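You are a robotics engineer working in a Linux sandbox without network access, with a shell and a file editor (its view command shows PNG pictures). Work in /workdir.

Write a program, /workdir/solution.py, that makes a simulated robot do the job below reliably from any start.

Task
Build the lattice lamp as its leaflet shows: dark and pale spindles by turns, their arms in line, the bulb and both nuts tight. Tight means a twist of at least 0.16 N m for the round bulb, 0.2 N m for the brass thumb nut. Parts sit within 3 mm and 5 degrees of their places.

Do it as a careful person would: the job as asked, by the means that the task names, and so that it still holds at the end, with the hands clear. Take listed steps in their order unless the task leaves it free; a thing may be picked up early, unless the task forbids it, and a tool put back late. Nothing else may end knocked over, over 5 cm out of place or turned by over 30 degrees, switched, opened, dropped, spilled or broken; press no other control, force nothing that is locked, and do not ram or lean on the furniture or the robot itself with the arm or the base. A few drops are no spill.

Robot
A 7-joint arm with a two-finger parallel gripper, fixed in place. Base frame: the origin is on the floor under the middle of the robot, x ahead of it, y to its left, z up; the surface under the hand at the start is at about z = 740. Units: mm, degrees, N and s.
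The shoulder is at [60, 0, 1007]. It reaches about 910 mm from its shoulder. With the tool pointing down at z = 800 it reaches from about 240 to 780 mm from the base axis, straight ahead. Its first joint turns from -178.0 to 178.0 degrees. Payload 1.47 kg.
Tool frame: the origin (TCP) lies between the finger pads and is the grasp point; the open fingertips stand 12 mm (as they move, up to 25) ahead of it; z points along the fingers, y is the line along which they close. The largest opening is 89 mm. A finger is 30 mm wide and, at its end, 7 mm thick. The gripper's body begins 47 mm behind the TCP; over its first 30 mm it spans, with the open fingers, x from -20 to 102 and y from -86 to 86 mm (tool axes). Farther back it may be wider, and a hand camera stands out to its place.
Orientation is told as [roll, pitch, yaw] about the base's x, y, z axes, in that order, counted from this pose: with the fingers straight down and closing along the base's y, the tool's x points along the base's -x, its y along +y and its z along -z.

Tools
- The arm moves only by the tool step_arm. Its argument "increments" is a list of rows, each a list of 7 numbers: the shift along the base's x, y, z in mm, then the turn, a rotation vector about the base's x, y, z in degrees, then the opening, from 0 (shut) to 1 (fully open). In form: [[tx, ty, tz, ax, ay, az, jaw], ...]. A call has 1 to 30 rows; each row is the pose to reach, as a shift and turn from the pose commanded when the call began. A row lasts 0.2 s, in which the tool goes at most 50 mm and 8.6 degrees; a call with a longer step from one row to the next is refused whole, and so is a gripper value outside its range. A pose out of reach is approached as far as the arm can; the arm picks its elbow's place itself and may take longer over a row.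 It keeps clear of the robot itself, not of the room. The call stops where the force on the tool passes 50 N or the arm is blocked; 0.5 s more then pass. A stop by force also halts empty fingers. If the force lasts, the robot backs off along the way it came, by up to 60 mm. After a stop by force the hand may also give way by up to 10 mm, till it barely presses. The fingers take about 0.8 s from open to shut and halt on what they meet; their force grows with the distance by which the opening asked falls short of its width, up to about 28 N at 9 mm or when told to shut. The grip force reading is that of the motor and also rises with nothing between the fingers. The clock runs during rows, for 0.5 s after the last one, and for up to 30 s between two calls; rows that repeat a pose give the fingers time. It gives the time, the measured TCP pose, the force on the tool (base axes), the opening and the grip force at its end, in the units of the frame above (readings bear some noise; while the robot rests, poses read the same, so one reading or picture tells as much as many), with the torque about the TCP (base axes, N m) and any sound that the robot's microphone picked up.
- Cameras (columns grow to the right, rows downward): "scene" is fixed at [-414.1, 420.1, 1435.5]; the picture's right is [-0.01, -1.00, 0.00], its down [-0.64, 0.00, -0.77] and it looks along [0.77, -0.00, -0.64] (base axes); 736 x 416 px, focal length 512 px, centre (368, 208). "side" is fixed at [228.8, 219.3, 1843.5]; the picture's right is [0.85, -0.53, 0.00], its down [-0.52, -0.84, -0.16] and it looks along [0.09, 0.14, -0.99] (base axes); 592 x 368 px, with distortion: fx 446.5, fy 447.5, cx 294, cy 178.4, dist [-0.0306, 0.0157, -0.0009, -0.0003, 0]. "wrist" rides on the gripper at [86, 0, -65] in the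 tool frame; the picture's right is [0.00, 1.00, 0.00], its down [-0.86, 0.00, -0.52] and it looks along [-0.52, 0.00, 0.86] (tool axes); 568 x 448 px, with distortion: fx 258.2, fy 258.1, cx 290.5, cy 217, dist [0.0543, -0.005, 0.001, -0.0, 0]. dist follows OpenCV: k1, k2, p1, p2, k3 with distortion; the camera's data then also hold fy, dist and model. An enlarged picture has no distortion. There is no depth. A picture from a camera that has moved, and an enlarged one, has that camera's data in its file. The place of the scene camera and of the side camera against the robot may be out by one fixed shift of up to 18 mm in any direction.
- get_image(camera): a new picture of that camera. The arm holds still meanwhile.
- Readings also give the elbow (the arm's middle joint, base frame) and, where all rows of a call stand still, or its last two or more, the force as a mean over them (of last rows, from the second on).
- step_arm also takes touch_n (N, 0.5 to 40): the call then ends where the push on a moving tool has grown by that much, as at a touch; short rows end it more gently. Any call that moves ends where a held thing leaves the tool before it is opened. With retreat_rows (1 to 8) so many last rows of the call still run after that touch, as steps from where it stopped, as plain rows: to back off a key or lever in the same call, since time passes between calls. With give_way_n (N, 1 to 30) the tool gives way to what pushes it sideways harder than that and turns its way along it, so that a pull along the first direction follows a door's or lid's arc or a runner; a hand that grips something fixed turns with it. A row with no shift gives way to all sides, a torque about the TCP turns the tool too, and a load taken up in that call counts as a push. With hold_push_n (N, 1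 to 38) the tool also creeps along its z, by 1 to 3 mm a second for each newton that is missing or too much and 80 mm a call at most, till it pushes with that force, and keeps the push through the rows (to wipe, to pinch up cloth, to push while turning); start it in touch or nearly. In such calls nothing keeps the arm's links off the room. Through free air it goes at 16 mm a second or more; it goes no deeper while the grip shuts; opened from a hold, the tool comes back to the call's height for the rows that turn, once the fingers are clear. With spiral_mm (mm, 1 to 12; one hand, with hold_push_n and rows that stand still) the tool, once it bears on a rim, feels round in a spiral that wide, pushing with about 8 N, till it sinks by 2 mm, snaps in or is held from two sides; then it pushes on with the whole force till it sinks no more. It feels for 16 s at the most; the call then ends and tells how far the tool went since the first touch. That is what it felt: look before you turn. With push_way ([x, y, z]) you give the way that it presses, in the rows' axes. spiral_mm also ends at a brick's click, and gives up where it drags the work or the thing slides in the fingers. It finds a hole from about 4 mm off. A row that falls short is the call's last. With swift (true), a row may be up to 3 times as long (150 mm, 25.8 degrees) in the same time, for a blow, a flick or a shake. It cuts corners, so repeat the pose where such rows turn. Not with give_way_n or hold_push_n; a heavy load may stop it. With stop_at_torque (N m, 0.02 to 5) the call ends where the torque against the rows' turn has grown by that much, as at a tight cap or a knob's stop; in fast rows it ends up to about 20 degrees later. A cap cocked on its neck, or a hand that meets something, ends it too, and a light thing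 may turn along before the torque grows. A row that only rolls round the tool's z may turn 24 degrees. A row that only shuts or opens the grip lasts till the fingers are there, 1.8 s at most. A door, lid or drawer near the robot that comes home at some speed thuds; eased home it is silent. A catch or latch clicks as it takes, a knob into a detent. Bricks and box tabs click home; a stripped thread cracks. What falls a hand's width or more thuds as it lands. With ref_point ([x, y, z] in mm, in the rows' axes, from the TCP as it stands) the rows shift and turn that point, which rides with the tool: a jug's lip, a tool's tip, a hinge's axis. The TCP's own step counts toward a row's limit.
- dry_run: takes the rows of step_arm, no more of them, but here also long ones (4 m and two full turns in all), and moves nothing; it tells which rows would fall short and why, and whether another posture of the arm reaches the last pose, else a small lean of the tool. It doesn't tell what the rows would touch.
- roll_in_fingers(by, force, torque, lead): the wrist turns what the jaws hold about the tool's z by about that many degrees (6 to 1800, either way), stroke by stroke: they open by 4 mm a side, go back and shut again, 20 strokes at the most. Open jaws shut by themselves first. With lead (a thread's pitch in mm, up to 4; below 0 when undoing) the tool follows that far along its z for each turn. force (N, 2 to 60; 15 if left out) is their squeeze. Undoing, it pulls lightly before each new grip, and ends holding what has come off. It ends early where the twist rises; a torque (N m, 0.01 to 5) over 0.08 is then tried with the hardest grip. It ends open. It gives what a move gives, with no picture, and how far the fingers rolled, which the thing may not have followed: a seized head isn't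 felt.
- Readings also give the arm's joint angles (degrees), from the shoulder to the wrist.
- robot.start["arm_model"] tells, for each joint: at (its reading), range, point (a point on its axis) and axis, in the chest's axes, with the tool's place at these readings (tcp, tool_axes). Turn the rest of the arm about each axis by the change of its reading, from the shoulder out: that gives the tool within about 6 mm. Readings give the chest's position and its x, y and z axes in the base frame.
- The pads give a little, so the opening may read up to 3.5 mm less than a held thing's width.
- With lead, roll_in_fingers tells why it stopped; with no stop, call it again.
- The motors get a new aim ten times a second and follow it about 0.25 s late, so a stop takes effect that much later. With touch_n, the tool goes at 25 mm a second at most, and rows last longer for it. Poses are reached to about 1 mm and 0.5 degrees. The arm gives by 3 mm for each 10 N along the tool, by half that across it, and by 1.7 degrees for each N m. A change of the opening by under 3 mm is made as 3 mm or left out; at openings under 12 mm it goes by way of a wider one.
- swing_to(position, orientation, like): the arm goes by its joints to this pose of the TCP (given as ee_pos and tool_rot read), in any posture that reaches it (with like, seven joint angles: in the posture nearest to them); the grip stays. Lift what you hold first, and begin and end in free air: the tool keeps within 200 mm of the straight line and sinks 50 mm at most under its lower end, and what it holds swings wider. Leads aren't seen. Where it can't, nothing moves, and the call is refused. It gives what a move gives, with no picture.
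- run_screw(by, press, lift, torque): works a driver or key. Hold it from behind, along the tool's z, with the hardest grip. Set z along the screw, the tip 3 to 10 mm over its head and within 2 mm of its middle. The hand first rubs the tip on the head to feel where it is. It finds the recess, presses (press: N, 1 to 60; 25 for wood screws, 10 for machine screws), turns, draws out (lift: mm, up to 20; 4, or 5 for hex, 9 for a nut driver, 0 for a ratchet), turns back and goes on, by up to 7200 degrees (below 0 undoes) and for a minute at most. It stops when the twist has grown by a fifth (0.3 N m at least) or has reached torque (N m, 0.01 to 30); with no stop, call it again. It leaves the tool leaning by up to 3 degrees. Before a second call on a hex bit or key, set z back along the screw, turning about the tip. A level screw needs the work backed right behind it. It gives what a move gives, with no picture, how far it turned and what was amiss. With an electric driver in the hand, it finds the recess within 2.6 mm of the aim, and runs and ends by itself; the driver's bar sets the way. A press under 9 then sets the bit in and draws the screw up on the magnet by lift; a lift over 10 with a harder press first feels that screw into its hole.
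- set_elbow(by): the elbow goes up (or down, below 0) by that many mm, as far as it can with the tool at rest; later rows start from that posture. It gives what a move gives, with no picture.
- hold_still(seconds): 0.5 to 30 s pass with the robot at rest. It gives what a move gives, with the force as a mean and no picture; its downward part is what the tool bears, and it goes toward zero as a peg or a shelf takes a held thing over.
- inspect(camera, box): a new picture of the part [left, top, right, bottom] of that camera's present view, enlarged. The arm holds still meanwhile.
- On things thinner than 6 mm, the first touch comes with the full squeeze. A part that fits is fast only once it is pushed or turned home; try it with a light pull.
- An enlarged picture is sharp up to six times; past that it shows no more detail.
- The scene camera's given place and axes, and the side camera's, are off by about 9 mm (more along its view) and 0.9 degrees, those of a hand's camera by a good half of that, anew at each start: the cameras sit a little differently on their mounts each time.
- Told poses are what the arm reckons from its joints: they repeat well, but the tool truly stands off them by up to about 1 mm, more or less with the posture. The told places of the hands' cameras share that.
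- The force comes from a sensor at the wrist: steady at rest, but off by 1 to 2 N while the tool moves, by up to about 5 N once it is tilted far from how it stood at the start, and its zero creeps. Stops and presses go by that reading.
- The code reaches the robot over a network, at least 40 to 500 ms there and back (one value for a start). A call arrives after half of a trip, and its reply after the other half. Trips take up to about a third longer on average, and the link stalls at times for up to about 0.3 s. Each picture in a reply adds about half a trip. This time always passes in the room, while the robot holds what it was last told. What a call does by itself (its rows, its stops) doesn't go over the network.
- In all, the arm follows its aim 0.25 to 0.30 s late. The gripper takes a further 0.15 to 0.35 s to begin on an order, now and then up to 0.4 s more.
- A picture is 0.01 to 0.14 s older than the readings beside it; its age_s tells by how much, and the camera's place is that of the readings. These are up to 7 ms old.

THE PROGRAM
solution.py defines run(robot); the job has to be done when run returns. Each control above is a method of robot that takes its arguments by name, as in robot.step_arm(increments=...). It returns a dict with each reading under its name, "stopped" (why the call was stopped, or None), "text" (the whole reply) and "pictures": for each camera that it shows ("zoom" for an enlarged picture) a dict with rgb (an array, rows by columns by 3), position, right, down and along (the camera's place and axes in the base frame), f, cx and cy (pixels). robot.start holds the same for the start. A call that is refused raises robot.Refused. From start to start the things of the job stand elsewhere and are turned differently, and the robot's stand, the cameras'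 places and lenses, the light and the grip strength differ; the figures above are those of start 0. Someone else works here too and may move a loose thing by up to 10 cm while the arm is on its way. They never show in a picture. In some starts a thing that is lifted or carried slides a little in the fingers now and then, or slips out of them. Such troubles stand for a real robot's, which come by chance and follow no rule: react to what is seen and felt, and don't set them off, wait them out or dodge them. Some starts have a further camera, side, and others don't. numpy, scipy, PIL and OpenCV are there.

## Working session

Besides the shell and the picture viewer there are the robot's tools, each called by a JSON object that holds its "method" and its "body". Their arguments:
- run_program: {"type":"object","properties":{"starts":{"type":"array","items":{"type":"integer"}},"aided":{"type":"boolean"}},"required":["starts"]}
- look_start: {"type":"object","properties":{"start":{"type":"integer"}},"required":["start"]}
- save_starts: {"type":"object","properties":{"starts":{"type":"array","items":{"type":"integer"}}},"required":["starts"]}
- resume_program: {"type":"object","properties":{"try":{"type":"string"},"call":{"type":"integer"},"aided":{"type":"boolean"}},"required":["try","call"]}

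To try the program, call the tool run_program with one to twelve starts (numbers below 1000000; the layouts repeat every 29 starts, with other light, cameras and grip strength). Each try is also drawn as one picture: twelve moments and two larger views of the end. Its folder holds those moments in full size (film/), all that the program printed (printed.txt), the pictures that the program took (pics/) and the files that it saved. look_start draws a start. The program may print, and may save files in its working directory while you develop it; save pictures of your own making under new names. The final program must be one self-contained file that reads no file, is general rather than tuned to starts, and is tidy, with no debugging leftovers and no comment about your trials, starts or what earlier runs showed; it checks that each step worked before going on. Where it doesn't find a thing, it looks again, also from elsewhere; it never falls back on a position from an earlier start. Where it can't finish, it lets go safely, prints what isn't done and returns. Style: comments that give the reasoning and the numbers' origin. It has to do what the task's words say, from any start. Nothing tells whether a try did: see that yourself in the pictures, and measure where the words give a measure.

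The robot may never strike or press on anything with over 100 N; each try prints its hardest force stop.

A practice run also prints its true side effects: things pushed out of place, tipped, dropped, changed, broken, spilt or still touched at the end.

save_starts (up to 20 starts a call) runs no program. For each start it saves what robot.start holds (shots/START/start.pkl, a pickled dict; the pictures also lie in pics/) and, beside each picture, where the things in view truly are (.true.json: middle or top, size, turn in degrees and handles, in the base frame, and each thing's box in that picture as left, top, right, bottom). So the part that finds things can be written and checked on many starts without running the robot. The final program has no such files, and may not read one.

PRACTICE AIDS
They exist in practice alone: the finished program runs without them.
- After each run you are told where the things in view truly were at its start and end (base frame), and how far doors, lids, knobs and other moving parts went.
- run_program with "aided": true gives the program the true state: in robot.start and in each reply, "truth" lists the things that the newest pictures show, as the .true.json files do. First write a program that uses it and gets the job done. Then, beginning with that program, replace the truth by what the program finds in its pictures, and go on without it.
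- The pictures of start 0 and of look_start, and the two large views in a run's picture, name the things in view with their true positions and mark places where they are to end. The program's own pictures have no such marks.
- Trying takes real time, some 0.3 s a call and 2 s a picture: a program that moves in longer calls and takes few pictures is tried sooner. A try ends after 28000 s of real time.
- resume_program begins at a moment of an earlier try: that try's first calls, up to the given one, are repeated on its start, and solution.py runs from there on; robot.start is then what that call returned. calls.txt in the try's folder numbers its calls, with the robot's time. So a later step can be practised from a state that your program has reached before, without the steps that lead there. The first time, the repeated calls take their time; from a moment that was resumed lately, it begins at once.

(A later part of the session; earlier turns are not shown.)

{"method": "run_program", "body": {"starts": [3,5,9,12,16], "aided": true}}

```text
start 3: the program ran to its end; ended at 2947 s after 1234 calls; force stops 0; side effects: none; picture: runs/044_start3/film.png
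truly, at the start (base frame, mm): weighted lamp plinth middle [525.0, -58.0, 845.0], turned -82.0 degrees; dark spindle middle [531.0, 421.0, 780.0], turned 66.0 degrees; dark spindle middle [558.0, 290.0, 791.0], turned -90.0 degrees; dark spindle middle [558.0, 242.0, 791.0], turned -90.0 degrees; dark spindle middle [559.0, 194.0, 791.0], turned -90.0 degrees; dark spindle middle [631.0, 165.0, 780.0], turned 91.0 degrees; pale spindle middle [467.0, -277.0, 791.0], turned -90.0 degrees; pale spindle middle [467.0, -325.0, 791.0], turned -90.0 degrees; pale spindle middle [467.0, -373.0, 791.0], turned -90.0 degrees; pale spindle middle [466.0, -421.0, 791.0], turned -90.0 degrees; pale spindle middle [395.0, -502.0, 780.0], turned -94.0 degrees; bored post middle [625.0, 262.0, 771.0], turned 23.0 degrees; bored post middle [263.0, 55.0, 771.0], turned 110.0 degrees; bored post middle [670.0, 278.0, 771.0], turned -47.0 degrees; bored post middle [268.0, 158.0, 771.0], turned -123.0 degrees; middle rail middle [359.0, 220.0, 750.0], turned -81.0 degrees
truly, at the end (base frame, mm): weighted lamp plinth middle [525.0, -58.0, 845.0], turned -82.0 degrees; dark spindle middle [477.0, -28.0, 895.0], turned 97.0 degrees; dark spindle middle [493.0, -135.0, 813.0], turned -82.0 degrees; dark spindle middle [473.0, 7.0, 813.0], turned 98.0 degrees; dark spindle middle [483.0, -64.0, 813.0], turned -82.0 degrees; dark spindle middle [487.0, -100.0, 895.0], turned 99.0 degrees; pale spindle middle [472.0, 7.0, 895.0], turned -82.0 degrees; pale spindle middle [478.0, -28.0, 813.0], turned 98.0 degrees; pale spindle middle [482.0, -64.0, 895.0], turned 98.0 degrees; pale spindle middle [488.0, -100.0, 813.0], turned 97.0 degrees; pale spindle middle [492.0, -135.0,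 895.0], turned -82.0 degrees; bored post middle [468.0, 38.0, 895.0], turned 16.0 degrees; bored post middle [497.0, -166.0, 813.0], turned 127.0 degrees; bored post middle [496.0, -166.0, 895.0], turned -36.0 degrees; bored post middle [468.0, 38.0, 813.0], turned -114.0 degrees; middle rail middle [482.0, -64.0, 854.0], turned -82.0 degrees
bulb: the part slipped out
bulb: the part was drawn into the open and is looked for anew
upper right post: the part slipped out
upper right post: the part was drawn into the open and is looked for anew
upper spindle 3: the part slipped out
upper spindle 3: the part was drawn into the open and is looked for anew
right nut: the part slipped out
right nut: the part was drawn into the open and is looked for anew
undone [] []

start 5: the program ran to its end; ended at 2469 s after 1231 calls; force stops 0; side effects: none; picture: runs/044_start5/film.png
truly, at the start (base frame, mm): weighted lamp plinth middle [543.0, 321.0, 845.0], turned -37.0 degrees; dark spindle middle [272.0, 739.0, 780.0], turned 109.0 degrees; dark spindle middle [326.0, 614.0, 791.0], turned -50.0 degrees; dark spindle middle [425.0, 655.0, 780.0], turned 122.0 degrees; dark spindle middle [388.0, 541.0, 791.0], turned -50.0 degrees; dark spindle middle [419.0, 505.0, 791.0], turned -50.0 degrees; pale spindle middle [656.0, 158.0, 791.0], turned -48.0 degrees; pale spindle middle [645.0, 65.0, 780.0], turned -37.0 degrees; pale spindle middle [720.0, 87.0, 791.0], turned -48.0 degrees; pale spindle middle [752.0, 51.0, 791.0], turned -48.0 degrees; pale spindle middle [846.0, -37.0, 780.0], turned 79.0 degrees; bored post middle [134.0, 543.0, 771.0], turned 46.0 degrees; bored post middle [172.0, 650.0, 771.0], turned 40.0 degrees; bored post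 middle [597.0, 458.0, 771.0], turned 18.0 degrees; bored post middle [150.0, 372.0, 771.0], turned -45.0 degrees; middle rail middle [206.0, 405.0, 750.0], turned -53.0 degrees
truly, at the end (base frame, mm): weighted lamp plinth middle [543.0, 321.0, 845.0], turned -37.0 degrees; dark spindle middle [546.0, 266.0, 895.0], turned -38.0 degrees; dark spindle middle [575.0, 244.0, 813.0], turned 143.0 degrees; dark spindle middle [488.0, 309.0, 895.0], turned 143.0 degrees; dark spindle middle [460.0, 331.0, 813.0], turned 143.0 degrees; dark spindle middle [517.0, 287.0, 813.0], turned -37.0 degrees; pale spindle middle [546.0, 266.0, 813.0], turned 143.0 degrees; pale spindle middle [517.0, 288.0, 895.0], turned 143.0 degrees; pale spindle middle [488.0, 309.0, 813.0], turned 143.0 degrees; pale spindle middle [574.0, 244.0, 895.0], turned -37.0 degrees; pale spindle middle [460.0, 331.0, 895.0], turned 143.0 degrees; bored post middle [435.0, 350.0, 895.0], turned 35.0 degrees; bored post middle [599.0, 225.0, 813.0], turned 19.0 degrees; bored post middle [599.0, 225.0, 895.0], turned 13.0 degrees; bored post middle [435.0, 349.0, 813.0], turned -82.0 degrees; middle rail middle [517.0, 288.0, 854.0], turned -37.0 degrees
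lower spindle 4: the part slipped out
lower spindle 4: the part was drawn into the open and is looked for anew
upper spindle 3: the part was laid in the open and is looked for anew
upper spindle 3: the part is not seen to sit right
upper spindle 2: the part slipped out
upper spindle 2: the part was drawn into the open and is looked for anew
right nut: the part slipped out
right nut: the part was drawn into the open and is looked for anew
panel: an end of the panel is caught
undone [] []

start 9: the program ran to its end; ended at 4020 s after 1788 calls; force stops 0; side effects: none; picture: runs/044_start9/film.png
truly, at the start (base frame, mm): weighted lamp plinth middle [534.0, 410.0, 845.0], turned -40.0 degrees; dark spindle middle [267.0, 764.0, 780.0], turned 30.0 degrees; dark spindle middle [358.0, 682.0, 780.0], turned -175.0 degrees; dark spindle middle [409.0, 659.0, 780.0], turned -174.0 degrees; dark spindle middle [347.0, 575.0, 791.0], turned -42.0 degrees; dark spindle middle [383.0, 543.0, 791.0], turned -42.0 degrees; pale spindle middle [535.0, 186.0, 780.0], turned 61.0 degrees; pale spindle middle [661.0, 120.0, 791.0], turned -46.0 degrees; pale spindle middle [694.0, 86.0, 791.0], turned -46.0 degrees; pale spindle middle [728.0, 51.0, 791.0], turned -46.0 degrees; pale spindle middle [762.0, 17.0, 791.0], turned -46.0 degrees; bored post middle [295.0, 507.0, 783.0], turned 116.0 degrees; bored post middle [229.0, 445.0, 771.0], turned 61.0 degrees; bored post middle [214.0, 337.0, 771.0], turned 0.0 degrees; bored post middle [153.0, 370.0, 771.0], turned -120.0 degrees; middle rail middle [106.0, 511.0, 750.0], turned -80.0 degrees
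truly, at the end (base frame, mm): weighted lamp plinth middle [534.0, 411.0, 845.0], turned -40.0 degrees; dark spindle middle [534.0, 355.0, 895.0], turned -40.0 degrees; dark spindle middle [479.0, 402.0, 895.0], turned 139.0 degrees; dark spindle middle [562.0, 332.0, 813.0], turned 140.0 degrees; dark spindle middle [452.0, 425.0, 813.0], turned 141.0 degrees; dark spindle middle [507.0, 378.0, 813.0], turned -40.0 degrees; pale spindle middle [562.0, 332.0, 895.0], turned -40.0 degrees; pale spindle middle [507.0, 378.0, 895.0], turned -40.0 degrees; pale spindle middle [534.0, 355.0, 813.0], turned 58.0 degrees; pale spindle middle [479.0, 401.0, 813.0], turned 141.0 degrees; pale spindle middle [452.0, 425.0, 895.0], turned 140.0 degrees; bored post middle [428.0, 444.0, 895.0], turned 112.0 degrees; bored post middle [585.0, 312.0, 895.0], turned 96.0 degrees; bored post middle [428.0, 444.0, 813.0], turned -23.0 degrees; bored post middle [585.0, 311.0, 813.0], turned -87.0 degrees; middle rail middle [507.0, 379.0, 854.0], turned -40.0 degrees
bulb: the part slipped out
lower spindle 5: the part slipped out
lower spindle 5: the part was drawn into the open and is looked for anew
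lower spindle 5: the part was laid in the open and is looked for anew
upper spindle 1: the part slipped out
upper spindle 5: the part was drawn into the open and is looked for anew
upper spindle 5: the part was laid in the open and is looked for anew
upper spindle 1: the fingers did not close on the part
upper spindle 3: the part was laid in the open and is looked for anew
right nut: the part slipped out
right nut: the part was drawn into the open and is looked for anew
right nut: the nut was tipped up and is looked for anew
undone [] ['lower spindle 4']

start 12: the program ran to its end; ended at 9335 s after 4109 calls; force stops 0; side effects: lat spindle on the floor; picture: runs/044_start12/film.png
truly, at the start (base frame, mm): weighted lamp plinth middle [488.0, -106.0, 845.0], turned -90.0 degrees; dark spindle middle [499.0, 350.0, 780.0], turned -175.0 degrees; dark spindle middle [555.0, 246.0, 791.0], turned -90.0 degrees; dark spindle middle [554.0, 198.0, 791.0], turned -90.0 degrees; dark spindle middle [623.0, 169.0, 780.0], turned 1.0 degrees; dark spindle middle [554.0, 102.0, 791.0], turned -90.0 degrees; pale spindle middle [472.0, -298.0, 791.0], turned -86.0 degrees; pale spindle middle [400.0, -360.0, 780.0], turned 55.0 degrees; pale spindle middle [478.0, -394.0, 791.0], turned -86.0 degrees; pale spindle middle [481.0, -442.0, 791.0], turned -86.0 degrees; pale spindle middle [487.0, -568.0, 780.0], turned 174.0 degrees; bored post middle [287.0, 81.0, 771.0], turned 131.0 degrees; bored post middle [666.0, 280.0, 771.0], turned -149.0 degrees; bored post middle [510.0, 91.0, 765.0], turned -114.0 degrees; bored post middle [618.0, 17.0, 771.0], turned 51.0 degrees; middle rail middle [319.0, 299.0, 750.0], turned -92.0 degrees
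truly, at the end (base frame, mm): weighted lamp plinth middle [488.0, -106.0, 845.0], turned -90.0 degrees; dark spindle middle [445.0, -106.0, 813.0], turned -60.0 degrees; dark spindle middle [445.0, -177.0, 813.0], turned -105.0 degrees; dark spindle middle [446.0, -33.0, 813.0], turned 91.0 degrees; dark spindle middle [445.0, -141.0, 895.0], turned 90.0 degrees; dark spindle middle [335.0, 383.0, 749.0], turned 1.0 degrees; pale spindle middle [445.0, -141.0, 813.0], turned 92.0 degrees; pale spindle middle [629.0, -145.0, 9.0], turned 94.0 degrees; pale spindle middle [445.0, -177.0, 895.0], turned 90.0 degrees; pale spindle middle [445.0, -69.0, 813.0], turned 88.0 degrees; pale spindle middle [446.0, -33.0, 895.0], turned -90.0 degrees; bored post middle [445.0, -209.0, 813.0], turned 150.0 degrees; bored post middle [446.0, -2.0, 895.0], turned -131.0 degrees; bored post middle [445.0, -208.0, 895.0], turned -52.0 degrees; bored post middle [446.0, -3.0, 813.0], turned 57.0 degrees; middle rail middle [445.0, -105.0, 854.0], turned -90.0 degrees
bulb: the part slipped out
bulb: the part is not seen to sit right
bulb: the part does not go in
setting a part aside: the part does not go in
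bulb: the part is not where it was
lower spindle 4: the part slipped out
lower spindle 4: the part was drawn into the open and is looked for anew
upper spindle 4: the part slipped out
upper spindle 4: the part was drawn into the open and is looked for anew
upper spindle 3: the part is not seen to sit right
upper spindle 1: stopped in row 1: the held thing left the tool; the commanded pose is now the measured one
upper spindle 1: the part was drawn into the open and is looked for anew
upper spindle 1: the part was laid in the open and is looked for anew
upper spindle 4: the part was laid in the open and is looked for anew
upper spindle 3: no grip has room
upper spindle 3: no such part is to be seen
upper spindle 3: no such part is to be seen
undone ['upper spindle 3', 'upper spindle 2', 'top rail', 'left nut', 'right nut', 'panel'] []

start 16: the program ran to its end; ended at 2457 s after 1186 calls; force stops 0; side effects: none; picture: runs/044_start16/film.png
truly, at the start (base frame, mm): weighted lamp plinth middle [504.0, -116.0, 845.0], turned -88.0 degrees; dark spindle middle [622.0, 359.0, 780.0], turned -163.0 degrees; dark spindle middle [655.0, 268.0, 780.0], turned 132.0 degrees; dark spindle middle [560.0, 202.0, 791.0], turned -100.0 degrees; dark spindle middle [657.0, 171.0, 780.0], turned -119.0 degrees; dark spindle middle [544.0, 107.0, 791.0], turned -100.0 degrees; pale spindle middle [468.0, -318.0, 791.0], turned -95.0 degrees; pale spindle middle [464.0, -366.0, 791.0], turned -95.0 degrees; pale spindle middle [460.0, -414.0, 791.0], turned -95.0 degrees; pale spindle middle [456.0, -461.0, 791.0], turned -95.0 degrees; pale spindle middle [452.0, -509.0, 791.0], turned -95.0 degrees; bored post middle [495.0, 382.0, 771.0],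 turned 89.0 degrees; bored post middle [393.0, 233.0, 751.0], turned 94.0 degrees; bored post middle [414.0, 293.0, 771.0], turned 105.0 degrees; bored post middle [613.0, -44.0, 771.0], turned -85.0 degrees; middle rail middle [304.0, 171.0, 750.0], turned -89.0 degrees
truly, at the end (base frame, mm): weighted lamp plinth middle [503.0, -115.0, 845.0], turned -87.0 degrees; dark spindle middle [460.0, -81.0, 895.0], turned -88.0 degrees; dark spindle middle [463.0, -153.0, 895.0], turned 93.0 degrees; dark spindle middle [464.0, -189.0, 813.0], turned -87.0 degrees; dark spindle middle [461.0, -117.0, 813.0], turned -88.0 degrees; dark spindle middle [458.0, -45.0, 813.0], turned 93.0 degrees; pale spindle middle [459.0, -81.0, 813.0], turned -87.0 degrees; pale spindle middle [464.0, -189.0, 895.0], turned 92.0 degrees; pale spindle middle [458.0, -45.0, 895.0], turned -87.0 degrees; pale spindle middle [461.0, -117.0, 895.0], turned -88.0 degrees; pale spindle middle [463.0, -153.0, 813.0], turned 92.0 degrees; bored post middle [456.0, -14.0, 895.0], turned 92.0 degrees; bored post middle [465.0, -220.0, 895.0], turned 168.0 degrees; bored post middle [456.0, -15.0, 813.0], turned -157.0 degrees; bored post middle [465.0, -220.0, 813.0], turned -112.0 degrees; middle rail middle [461.0, -117.0, 854.0], turned -87.0 degrees
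bulb: the part slipped out
bulb: the part was drawn into the open and is looked for anew
lower left post: the part slipped out
lower left post: the part was drawn into the open and is looked for anew
lower spindle 4: the part is not seen to sit right
lower spindle 2: the part slipped out
middle rail: the pose is out of reach
right nut: the part slipped out
undone [] []
```

```bash
cd /workdir; for s in 3 5 9 12 16; do echo == $s; grep -n -E "RAKED|FORCED|DROPPED" runs/044_start$s/log.txt | cut -c1-220; done
```

```text
== 3
72:PRINT DROPPED bulb [348.0, -426.7, 845.2]
95:FORCED STROKE 0.1 [247.6, -601.6, 808.7, 180.0, 10.0, 30.0]
103:PRINT RAKED bulb [254.0, -593.0, 758.0] lean 70 by [29.0, 6.0, 0.0]
482:PRINT DROPPED post [593.2, -53.4, 938.4]
514:FORCED STROKE 0.0 [628.1, -14.6, 826.6, 170.0, 0.0, 30.0]
522:PRINT RAKED post [615.0, -17.0, 771.0] lean 0 by [49.0, 10.0, 0.0]
670:PRINT DROPPED pale spindle [500.3, -142.6, 1015.1]
706:FORCED STROKE 0.3 [589.8, -283.2, 788.7, 170.0, 0.0, 90.0]
714:PRINT RAKED pale spindle [585.0, -299.0, 753.0] lean 79 by [-10.0, 49.0, 0.0]
955:PRINT DROPPED nut [398.8, -107.1, 942.1]
989:FORCED STROKE 0.9 [340.6, -61.2, 791.3, -172.9, 7.1, 75.4]
996:PRINT RAKED nut [347.0, -47.0, 752.0] lean 0 by [28.0, -42.0, 0.0]
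== 5
260:PRINT DROPPED pale spindle [644.9, 64.8, 1015.5]
280:FORCED STROKE 0.0 [637.1, 50.4, 846.4, 180.0, 10.0, 30.0]
286:PRINT RAKED pale spindle [642.0, 66.0, 780.0] lean 0 by [29.0, 6.0, 0.0]
748:PRINT DROPPED dark spindle [426.9, 651.3, 894.7]
770:FORCED STROKE 0.2 [416.9, 664.7, 848.9, -180.0, 25.0, -90.0]
776:PRINT RAKED dark spindle [426.0, 657.0, 780.0] lean 0 by [-29.0, 6.0, 0.0]
926:PRINT DROPPED nut [589.2, 119.1, 898.1]
949:FORCED STROKE 0.6 [574.7, 74.1, 792.0, 180.0, 10.0, 30.0]
956:PRINT RAKED nut [579.0, 87.0, 753.0] lean 1 by [29.0, 6.0, 0.0]
== 9
66:PRINT DROPPED bulb [606.0, 43.9, 908.1]
204:PRINT DROPPED dark spindle [441.2, 583.9, 893.4]
240:FORCED STROKE 0.8 [487.1, 576.8, 783.8, -172.9, -7.1, 44.6]
247:PRINT RAKED dark spindle [485.0, 565.0, 748.0] lean 90 by [-25.0, 17.0, 0.0]
614:PRINT DROPPED pale spindle [520.0, 363.3, 976.9]
650:FORCED STROKE 0.1 [473.9, 221.0, 798.3, 170.0, 0.0, -30.0]
658:PRINT RAKED pale spindle [463.0, 235.0, 764.0] lean 90 by [-25.0, -17.0, 0.0]
1118:PRINT DROPPED nut [584.8, 310.8, 988.6]
1164:FORCED STROKE 0.0 [500.4, 171.9, 790.6, -170.0, 0.0, 150.0]
1172:PRINT RAKED nut [516.0, 169.0, 753.0] lean 90 by [29.0, 6.0, 0.0]
== 12
74:PRINT DROPPED bulb [361.8, -472.9, 850.4]
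679:PRINT DROPPED pale spindle [471.3, -217.7, 1014.6]
713:FORCED STROKE 0.2 [521.8, -190.2, 806.9, 170.0, 0.0, -60.0]
720:PRINT RAKED pale spindle [516.0, -179.0, 773.0] lean 90 by [29.0, 6.0, 0.0]
1058:PRINT DROPPED dark spindle [534.0, 15.1, 894.1]
1093:FORCED STROKE 0.2 [505.2, -8.6, 810.3, 180.0, 25.0, 30.0]
1100:PRINT RAKED dark spindle [505.0, 3.0, 773.0] lean 90 by [42.0, 28.0, 0.0]
1467:PRINT RAKED pale spindle [523.0, -74.0, 773.0] lean 90 by [42.0, 28.0, 0.0]
1726:PRINT RAKED pale spindle [523.0, -74.0, 773.0] lean 90 by [42.0, 28.0, 0.0]
== 16
69:PRINT DROPPED bulb [429.1, -427.0, 908.1]
99:FORCED STROKE 0.1 [316.7, -246.8, 807.6, 180.0, 10.0, 30.0]
106:PRINT RAKED bulb [320.0, -236.0, 762.0] lean 88 by [6.0, -29.0, 0.0]
216:PRINT DROPPED post [472.1, 30.6, 1010.8]
247:FORCED STROKE 0.2 [544.8, 48.2, 792.2, -161.8, 17.4, 47.8]
253:PRINT RAKED post [551.0, 56.0, 751.0] lean 90 by [49.0, -10.0, 0.0]
502:PRINT DROPPED pale spindle [455.8, -461.5, 895.7]
944:PRINT DROPPED nut [465.5, -220.1, 979.5]
```

```bash
cd /workdir; cat src/70_work.py
```

```text
# ---------------------------------------------------------------------------
# Handling the parts.
# ---------------------------------------------------------------------------
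LOOKOUT = TABLE + 340.      # clears the leaflet, the tallest thing
# Level offsets at which a hole is felt for; the chamfers catch a part from about 1 mm off.
TAPS = np.vstack([np.zeros((1, 3)), circle(1.4, 0., 1.5)[0][::2], circle(2.8, 0., 1.6)[0]])


def squared(seen, planned):
    """A part's pose in the closed hand: the pads centre it, and leave it its place and lean in their plane."""
    change = untwist(seen @ inverse(planned))
    return twist(change * [1, 0, 1, 0, 1, 0]) @ planned


def touched(stopped):
    return 'as much as was asked' in (stopped or '')


def twin(kind, pose, like):
    """Of the poses in which a part looks as in this one, the nearest to the other."""
    alike = pose @ symmetries(kind)
    return alike[(alike[:, :3, :3] * like[:3, :3]).sum(axis=(1, 2)).argmax()]


def play(thing):
    """How freely a look from the grip's side may move a part; it shows the panel edge on only."""
    if thing.kind == 'panel':
        return doubt([.05, 2., .05, .5, .02, .5], thing.pose)
    return LEVEL if thing.upright or laid_flat(thing) is not None else FREE


class Worker:
    """Looks for things, takes them and puts them down."""

    def __init__(self, robot):
        self.robot = robot
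        self.arm = Arm(robot)
        self.table = Table(self.arm.camera)
        self.planner = Planner(self.arm, self.table)
        self.held = self.grip = self.in_hand = self.width = None
        self.sweeps = 0
        scene = robot.start['pictures']['scene']        # the fixed camera is aimed at the work
        eye, along = np.array(scene['position']), np.array(scene['along'])
        self.middle = eye + along * (TABLE - eye[2]) / along[2]

    def rise(self):
        """Straight up, to above everything on the table."""
        arm = self.arm
        arm.follow(self.planner.within_reach(arm.line(arm.pose, shift(z=max(0., LOOKOUT - arm.pose[2, 3])) @ arm.pose)))
        arm.raise_elbow()
        self.track()

    def travel(self, target, loosely=False):
        arm = self.arm
        if abs(arm.joints[2]) > 85:
            # At 420 mm from the first joint the upper arm stands upright, so it can turn on the spot.
            self.go(arm.from_polar(arm.polar(arm.pose) * [1, 0, 0, 0, 0, 1] + [0, 420., LOOKOUT + 70., 0, 0, 0]))
            arm.untwist_shoulder()
        self.go(target)
        self.check('the pose is out of reach' if arm.steps(arm.pose, target, 5., 3.) > 1 and not loosely else None)

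    def go(self, target):
        arm = self.arm
        arm.raise_elbow()
        self.track()
        for leg in self.planner.way(target, self.held):
            for narrow, rows in itertools.groupby(leg, key=lambda row: row[1]):
                poses = [row[0] for row in rows]
                if len(poses) > 1 or arm.steps(arm.pose, poses[0], 1., .5) > 1:
                    self.check(arm.follow(poses, touch_n=10.) if narrow else arm.follow(poses))
        arm.raise_elbow()

    def track(self):
        if self.held:
            self.held.pose = self.arm.pose @ self.in_hand

    def check(self, stopped):
        """Raise a hitch if a move was cut short or the part is out of the hand."""
        self.track()
        if self.held and (self.arm.opening < max(self.width - 5., 1.) or 'left' in (stopped or '')):
            self.table.things.remove(self.held)
            self.held = None
            raise Hitch('the part slipped out')
        if stopped:
            raise Hitch(stopped)

    def sweep(self):
        """Pictures of the whole table from two arcs round the robot, each time from a little elsewhere."""
        arm, views = self.arm, []
        middle = bearing(self.middle - arm.shoulder) + (0, 6, -4)[self.sweeps % 3]
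        self.sweeps += 1
        self.rise()
        arm.set_opening(FULL_OPENING)
        for azimuth, distance, heading in ([(14 * k - 9, 400., 90) for k in range(-4, 5)]
                                           + [(11 * k + 6, 590., -90) for k in range(5, -6, -1)]):
            lookout = hand_pose((distance, 0., LOOKOUT), heading, -15.)
            arm.follow(arm.arc(arm.pose, shift(*arm.shoulder[:2]) @ turn('z', middle + azimuth) @ lookout))
            views.append(arm.wide())
        return views

    def study(self, spot, reach, count, lamp_moved=False):
        """Enlarged pictures of a spot's surroundings from several sides."""
        table, views = self.table, []
        self.rise()
        self.arm.set_opening(FULL_OPENING)
        for pose in self.planner.vantages(spot, 330., count):
            self.travel(pose, loosely=True)
            views.append(self.arm.zoom([spot], reach))
        if lamp_moved:
            table.follow_plinth(views)
        for view in views:
            align(view, table.landmarks(), table.things)
        return views

    def survey(self):
        """Find the plinth, learn from it how the camera sits, and find all else."""
        arm, table = self.arm, self.table
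        while not table.plinth:
            if self.sweeps == 3:
                raise Hitch('the plinth is not to be seen')
            views = self.sweep()
            table.find_plinth(views, self.middle)
        table.things = [table.plinth]
        fingers = []
        for opening in (50., 20.):
            arm.set_opening(opening)
            fingers.append(arm.zoom(apply(arm.pose, finger_outline(50.).ends.reshape(-1, 3)), 8.))
        table.calibrate(views, fingers)
        table.recognise(views, table.plinth.centre, 720.)
        self.search(KIT)

    def search(self, kinds):
        """Look for what is missing: closely where the pictures gave a hint of it, then on the whole table,
        and last on and round the large things, as a part that has fallen against one is not told from it from afar."""
        table, here = self.table, self.arm.pose[:3, 3]
        for sweep in (False, True):
            if sweep and any(map(table.missing, kinds)):
                views = self.sweep()
                table.follow_plinth(views)
                table.review(views, table.plinth.centre, 620.)
            for spot in table.hints(kinds):
                if any(map(table.missing, kinds)):
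                    table.recognise(self.study(spot, 110., 4), spot, 130.)
        large = [thing for thing in table.others(table.plinth) if thing.shape.radius > 45 and not thing.place]
        for thing in [table.plinth] + sorted(large, key=lambda thing: np.linalg.norm(thing.centre - here)):
            if any(map(table.missing, PARTS)):
                spot = np.r_[thing.centre[:2], TABLE + 20.]
                table.recognise(self.study(spot, 170., 5), spot, 200.)

    def picture(self, thing, margin):
        return self.arm.zoom(apply(thing.pose, thing.shape.skin), margin)

    def confirm(self, thing, views):
        """Raise a hitch, and forget the thing, if the pictures do not show it."""
        if match(thing, views, self.table.others(thing))[0] < (THERE if len(views) > 2 else .45):
            self.table.things.remove(thing)
            self.table.refuted.append(thing)
            raise Hitch('the part is not where it was', thing.centre)

    def look(self, thing):
        """Fit a loose thing from close by."""
        table, view = self.table, self.picture(thing, 12.)
        if thing.kind == 'panel':
            fit(thing, [view], table.others(thing), play(thing))
        else:
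            table.settle(thing, [view], 5.)
        if 'spindle' in thing.kind and thing.upright:
            table.find_arms(thing, [view])
        self.confirm(thing, [view])
        return view

    def take(self, plan, view):
        """Come down on a part, look once more and lift it."""
        arm, thing, grip = self.arm, plan.thing, plan.grip
        tool = plan.source @ grip.tool
        self.planner.failures[thing, grip] += 1.5       # should it come to this part again, another grip is tried
        self.check(arm.glide(shift(z=50) @ tool))
        self.check(arm.glide(tool, 5., touch_n=6.))
        close = self.picture(thing, 8.)
        fit(thing, [view, close], self.table.others(thing), play(thing), (1.5, 1., .6, .4, .3))
        self.confirm(thing, [view, close])
        source = twin(thing.kind, thing.pose, plan.source)
        if thing.kind == 'panel' and abs(source[:3, 2] @ tool[:3, 1]) > .05:
            # The pads will turn it into their plane; the hand goes along, so that its foot does not drag the stand.
            source = shift(*(source - plan.source)[:3, 3]) @ plan.source
            self.check(arm.glide(source @ grip.tool, 3.))
        arm.set_opening(0.)
        arm.rest()
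        if not (6. if grip.rough else max(grip.width - 3.2, 1.)) < arm.opening < grip.width + 3.2:
            raise Hitch('the fingers did not close on the part')
        self.held, self.grip, self.width = thing, grip, arm.opening
        self.in_hand = squared(inverse(arm.pose) @ source, inverse(grip.tool))
        caught = arm.glide(shift(z=20) @ arm.aim, 5., touch_n=12.)
        if touched(caught):
            self.release(source)
        self.check(caught)
        self.check(arm.glide(shift(z=30) @ arm.aim, 15.))
        if self.table.over_plinth(source[:3, 3]):
            self.rise()

    def look_in_hand(self, view):
        """See whether the part has slid between the pads; the round bulb may also have rolled sideways."""
        thing, tool = self.held, self.arm.pose
        self.track()
        others, ball = self.table.others(thing), thing.kind == 'bulb'
        pivot, waist = tool @ shift(*apply(self.in_hand, self.grip.point)), shift(*self.grip.point)
        count = match(thing, [view], others)[1]
        scores = {thing: evidence(thing, [view], others)}
        # The more a trial may change, the more it has to gain; seen end on, a turn only heaps up edges.
        for leans, rolls, spread, handicap in (([0], [0], .1, .12), (range(-12, 13, 2), range(-9, 10, 3), 3., .16)):
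            trial = Thing(thing.kind, thing.pose)
            best_of(trial, [pivot @ turn('y', lean) @ inverse(pivot) @ thing.pose @ waist @ turn('x', roll) @ inverse(waist)
                            for lean in leans for roll in (rolls if ball else [0])],
                    grid(9., 1.)[:, [0, 2, 1]] @ tool[:3, :3].T, [view], others, .8)
            spreads = [2., 1., 2., spread, spread, spread] if ball else [2., .1, 2., .1, spread, .1]
            fit(trial, [view], others, doubt(spreads, tool), (1.2, .7, .5, .4, .3, .3))
            scores[trial] = evidence(trial, [view], others, count) - handicap * count
        self.in_hand = inverse(tool) @ max(scores, key=scores.get).pose
        self.track()
        if match(thing, [view], others)[0] < .4:
            raise Hitch('the part sits askew in the hand')

    def look_along_panel(self, view):
        """Of the held panel the camera sees one narrow end; where that stops tells how it has turned in the fingers."""
        panel = self.held
        self.track()
        others, pivot = self.table.others(panel), panel.pose @ shift(*self.grip.point)
        fit(panel, [view], others, doubt([.02, 1.5, .02, 1., .02, .02], panel.pose), (2., 1.2, .7, .5, .4, .3))
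        heights = np.arange(-70., 70., .5)
        end = apply(panel.pose, np.outer(heights, UP) + [panel.shape.solids[0].half[0], 0, 0])
        yellow = sample(view.tone, view.project(end)[0])[:, 2]
        foot = end[20 + np.convolve(yellow, np.repeat([1., -1.], 20), 'valid').argmax()]
        angles = np.arange(-10., 10., .1)
        poses = [pivot @ turn('y', angle) @ inverse(pivot) @ panel.pose for angle in angles]
        corners = view.project(np.array([apply(pose, [panel.shape.solids[0].half[0], 0, 0]) for pose in poses]))[0]
        panel.pose = poses[np.linalg.norm(corners - view.project(foot)[0], axis=1).argmin()]
        self.in_hand = inverse(self.arm.pose) @ panel.pose

    def carry(self, plan, height):
        """Bring the held part this high over its goal and look at both; gives the goal as then seen."""
        arm, thing, base, goal = self.arm, self.held, plan.base, plan.goal
        self.travel(shift(z=height) @ goal @ inverse(self.in_hand))
        foot = thing.shape.skin[thing.shape.skin[:, 2] < 1.]
        view = arm.zoom(np.vstack([apply(thing.pose, thing.shape.skin), apply(shift(z=-28.) @ thing.pose, foot)]), 14.)
        self.check(None)
        if thing.kind != 'panel':
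            self.look_in_hand(view)
        elif self.grip.final:
            self.look_along_panel(view)
        if base:
            relative = inverse(base.pose) @ goal
            share, count = self.table.refit(base, [view], doubt([1., 1., .3, .05, .05, .2]))
            if share < .35 and count > 90:
                raise Hitch('the place is not where it was')
            goal = base.pose @ relative
        if not self.planner.has_room(thing, goal @ inverse(self.in_hand), self.grip.gap):
            raise Hitch('as the part now sits, the hand has no room')
        return goal

    def press(self, tool, mm, force):
        """Go to the pose until the part touches; tells how far above the pose that was."""
        stopped = self.arm.glide(tool, mm, touch_n=force)
        self.check(None if touched(stopped) else stopped)
        return self.arm.pose[2, 3] - tool[2, 3]

    def enter(self, tool, entry):
        """Bring the part 4.5 mm into a hole that it meets so far above the tool's pose; gives that pose, corrected.

        The arm gives 3 mm for 10 N, so a part that misses bears on the rim with 15 N at most."""
        arm = self.arm
        self.press(shift(z=entry + 4.) @ tool, 5., 6.)
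        force, torque = arm.force, arm.torque
        for tap in TAPS:
            if tap.any():
                self.check(arm.follow([shift(z=entry + 3.) @ aimed, shift(*tap[:2], entry + 3.) @ tool]))
            aimed = shift(*tap) @ tool
            for _ in range(4):
                above = self.press(shift(z=entry - 4.5) @ aimed, 1.5, 14.)
                push = arm.force - force
                end_caught = self.held.shape.radius > 100 and abs((arm.torque - torque) @ tool[:3, 1]) > .25
                if above < 1.4 and push[2] < 3.5 and not end_caught:
                    return aimed
                if np.linalg.norm(push[:2]) < 1.:
                    break
                aimed = shift(*.8 * unit(push[:2])) @ aimed       # the chamfer pushes toward the hole's middle
        raise Hitch('the part does not go in')

    def lower(self, goal, entries):
        """Bring the held part down to the goal, through each hole that it meets on the way."""
        arm, tool = self.arm, goal @ inverse(self.in_hand)
        self.check(arm.glide(shift(z=arm.pose[2, 3] - tool[2, 3]) @ tool, 10.))
        for entry in entries:
            tool = self.enter(tool, entry)
        if arm.pose[2, 3] - tool[2, 3] > 7:
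            self.press(shift(z=4.) @ tool, 5., 8.)
        force = arm.force
        for depth in (2., 4.5, 7.):
            if self.press(shift(z=-depth) @ tool, 1.5, 9.) > depth + 3.5:
                raise Hitch('the part does not go home')
            if arm.force[2] - force[2] > 1.5 or arm.pose[2, 3] > tool[2, 3] + 1. - depth:
                break
        return arm.force - force

    def release(self, pose):
        """Let go of the part, which then has this pose, and back off."""
        arm = self.arm
        arm.set_opening(self.grip.gap)
        if self.held:
            self.held.pose, self.held = pose, None
        arm.glide(shift(z=15) @ arm.aim, 5.)
        arm.glide(shift(z=35) @ arm.aim, 15.)

    def deliver(self, plan, height, put):
        """Carry the part over its goal and put it in; after a miss it is looked at anew, as it may have slid."""
        goal = self.carry(plan, height)
        hover = self.arm.pose[2, 3]
        try:
            put(goal)
        except Hitch:
            if not self.held:
                raise
            self.check(self.arm.glide(shift(z=hover - self.arm.pose[2, 3]) @ self.arm.pose, 5.))
            goal = self.carry(plan._replace(goal=goal), height)
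            put(goal)
        return goal

    def stand(self, plan):
        """Stand the held part at a station."""
        entries = [TABLE + plan.base.shape.skin[:, 2].max() - plan.goal[2, 3]] if plan.base else []
        self.release(self.deliver(plan, sum(entries) + 20., lambda goal: self.lower(goal, entries)))
        if plan.thing.kind == 'nut' and plan.thing.lean > 20:
            self.table.things.remove(plan.thing)
            raise Hitch('the nut was tipped up and is looked for anew')

    def change_grip(self, grip):
        """Stand the panel on the table and move the fingers along it, open so little that they keep it upright."""
        arm, panel = self.arm, self.held
        pose = self.planner.footing(panel, (self.grip, grip))
        self.travel(shift(z=25.) @ pose @ inverse(self.in_hand))
        self.lower(pose, ())
        arm.set_opening(grip.gap)
        self.check(arm.glide(pose @ shift(self.grip.point[0] - grip.point[0], 0, -5.) @ grip.tool, 12.))
        self.check(arm.glide(pose @ grip.tool, 10.))
        arm.rest()
        arm.set_opening(0.)
        arm.rest()
        self.grip, self.in_hand = grip, squared(inverse(arm.pose) @ pose, inverse(grip.tool))
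        self.check(arm.glide(shift(z=30) @ arm.aim, 8.))

    def lay_down(self):
        """Lay the held part on the open table by feel; it may topple or roll, so it is looked for anew."""
        thing, tool = self.held, self.planner.lay_out(self.held, self.in_hand, self.grip.gap)
        self.travel(shift(z=45.) @ tool, loosely=True)
        self.press(shift(z=-15.) @ tool, 3., 4.)
        self.release(thing.pose)
        self.table.things.remove(thing)

    def rake(self, plan):
        """Draw a cornered part into the open under the shut fingertips, which follow it down if it rolls ahead."""
        arm = self.arm
        arm.set_opening(0.)
        self.travel(shift(z=25.) @ plan.source)
        self.press(shift(z=-6.) @ plan.source, 2., 3.)
        end = plan.goal @ inverse(plan.source) @ arm.aim
        self.check(arm.glide(end, 4., hold_push_n=3., push_way=[0, 0, -1]))
        self.check(arm.glide(shift(z=40.) @ arm.aim, 8.))
        self.table.things.remove(plan.thing)
        raise Hitch('the part was drawn into the open and is looked for anew')

    def set_down(self):
        """Be rid of the held part: at a station, or failing that by laying it down."""
        try:
            self.rise()
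            plan = self.planner.aside(self.held, self.grip)
            if plan and np.isfinite(plan.cost) and not self.grip.rough:
                self.stand(plan)
        except Hitch as hitch:
            print(f'setting a part aside: {hitch}')
        if self.held:
            self.rise()
            self.lay_down()
```

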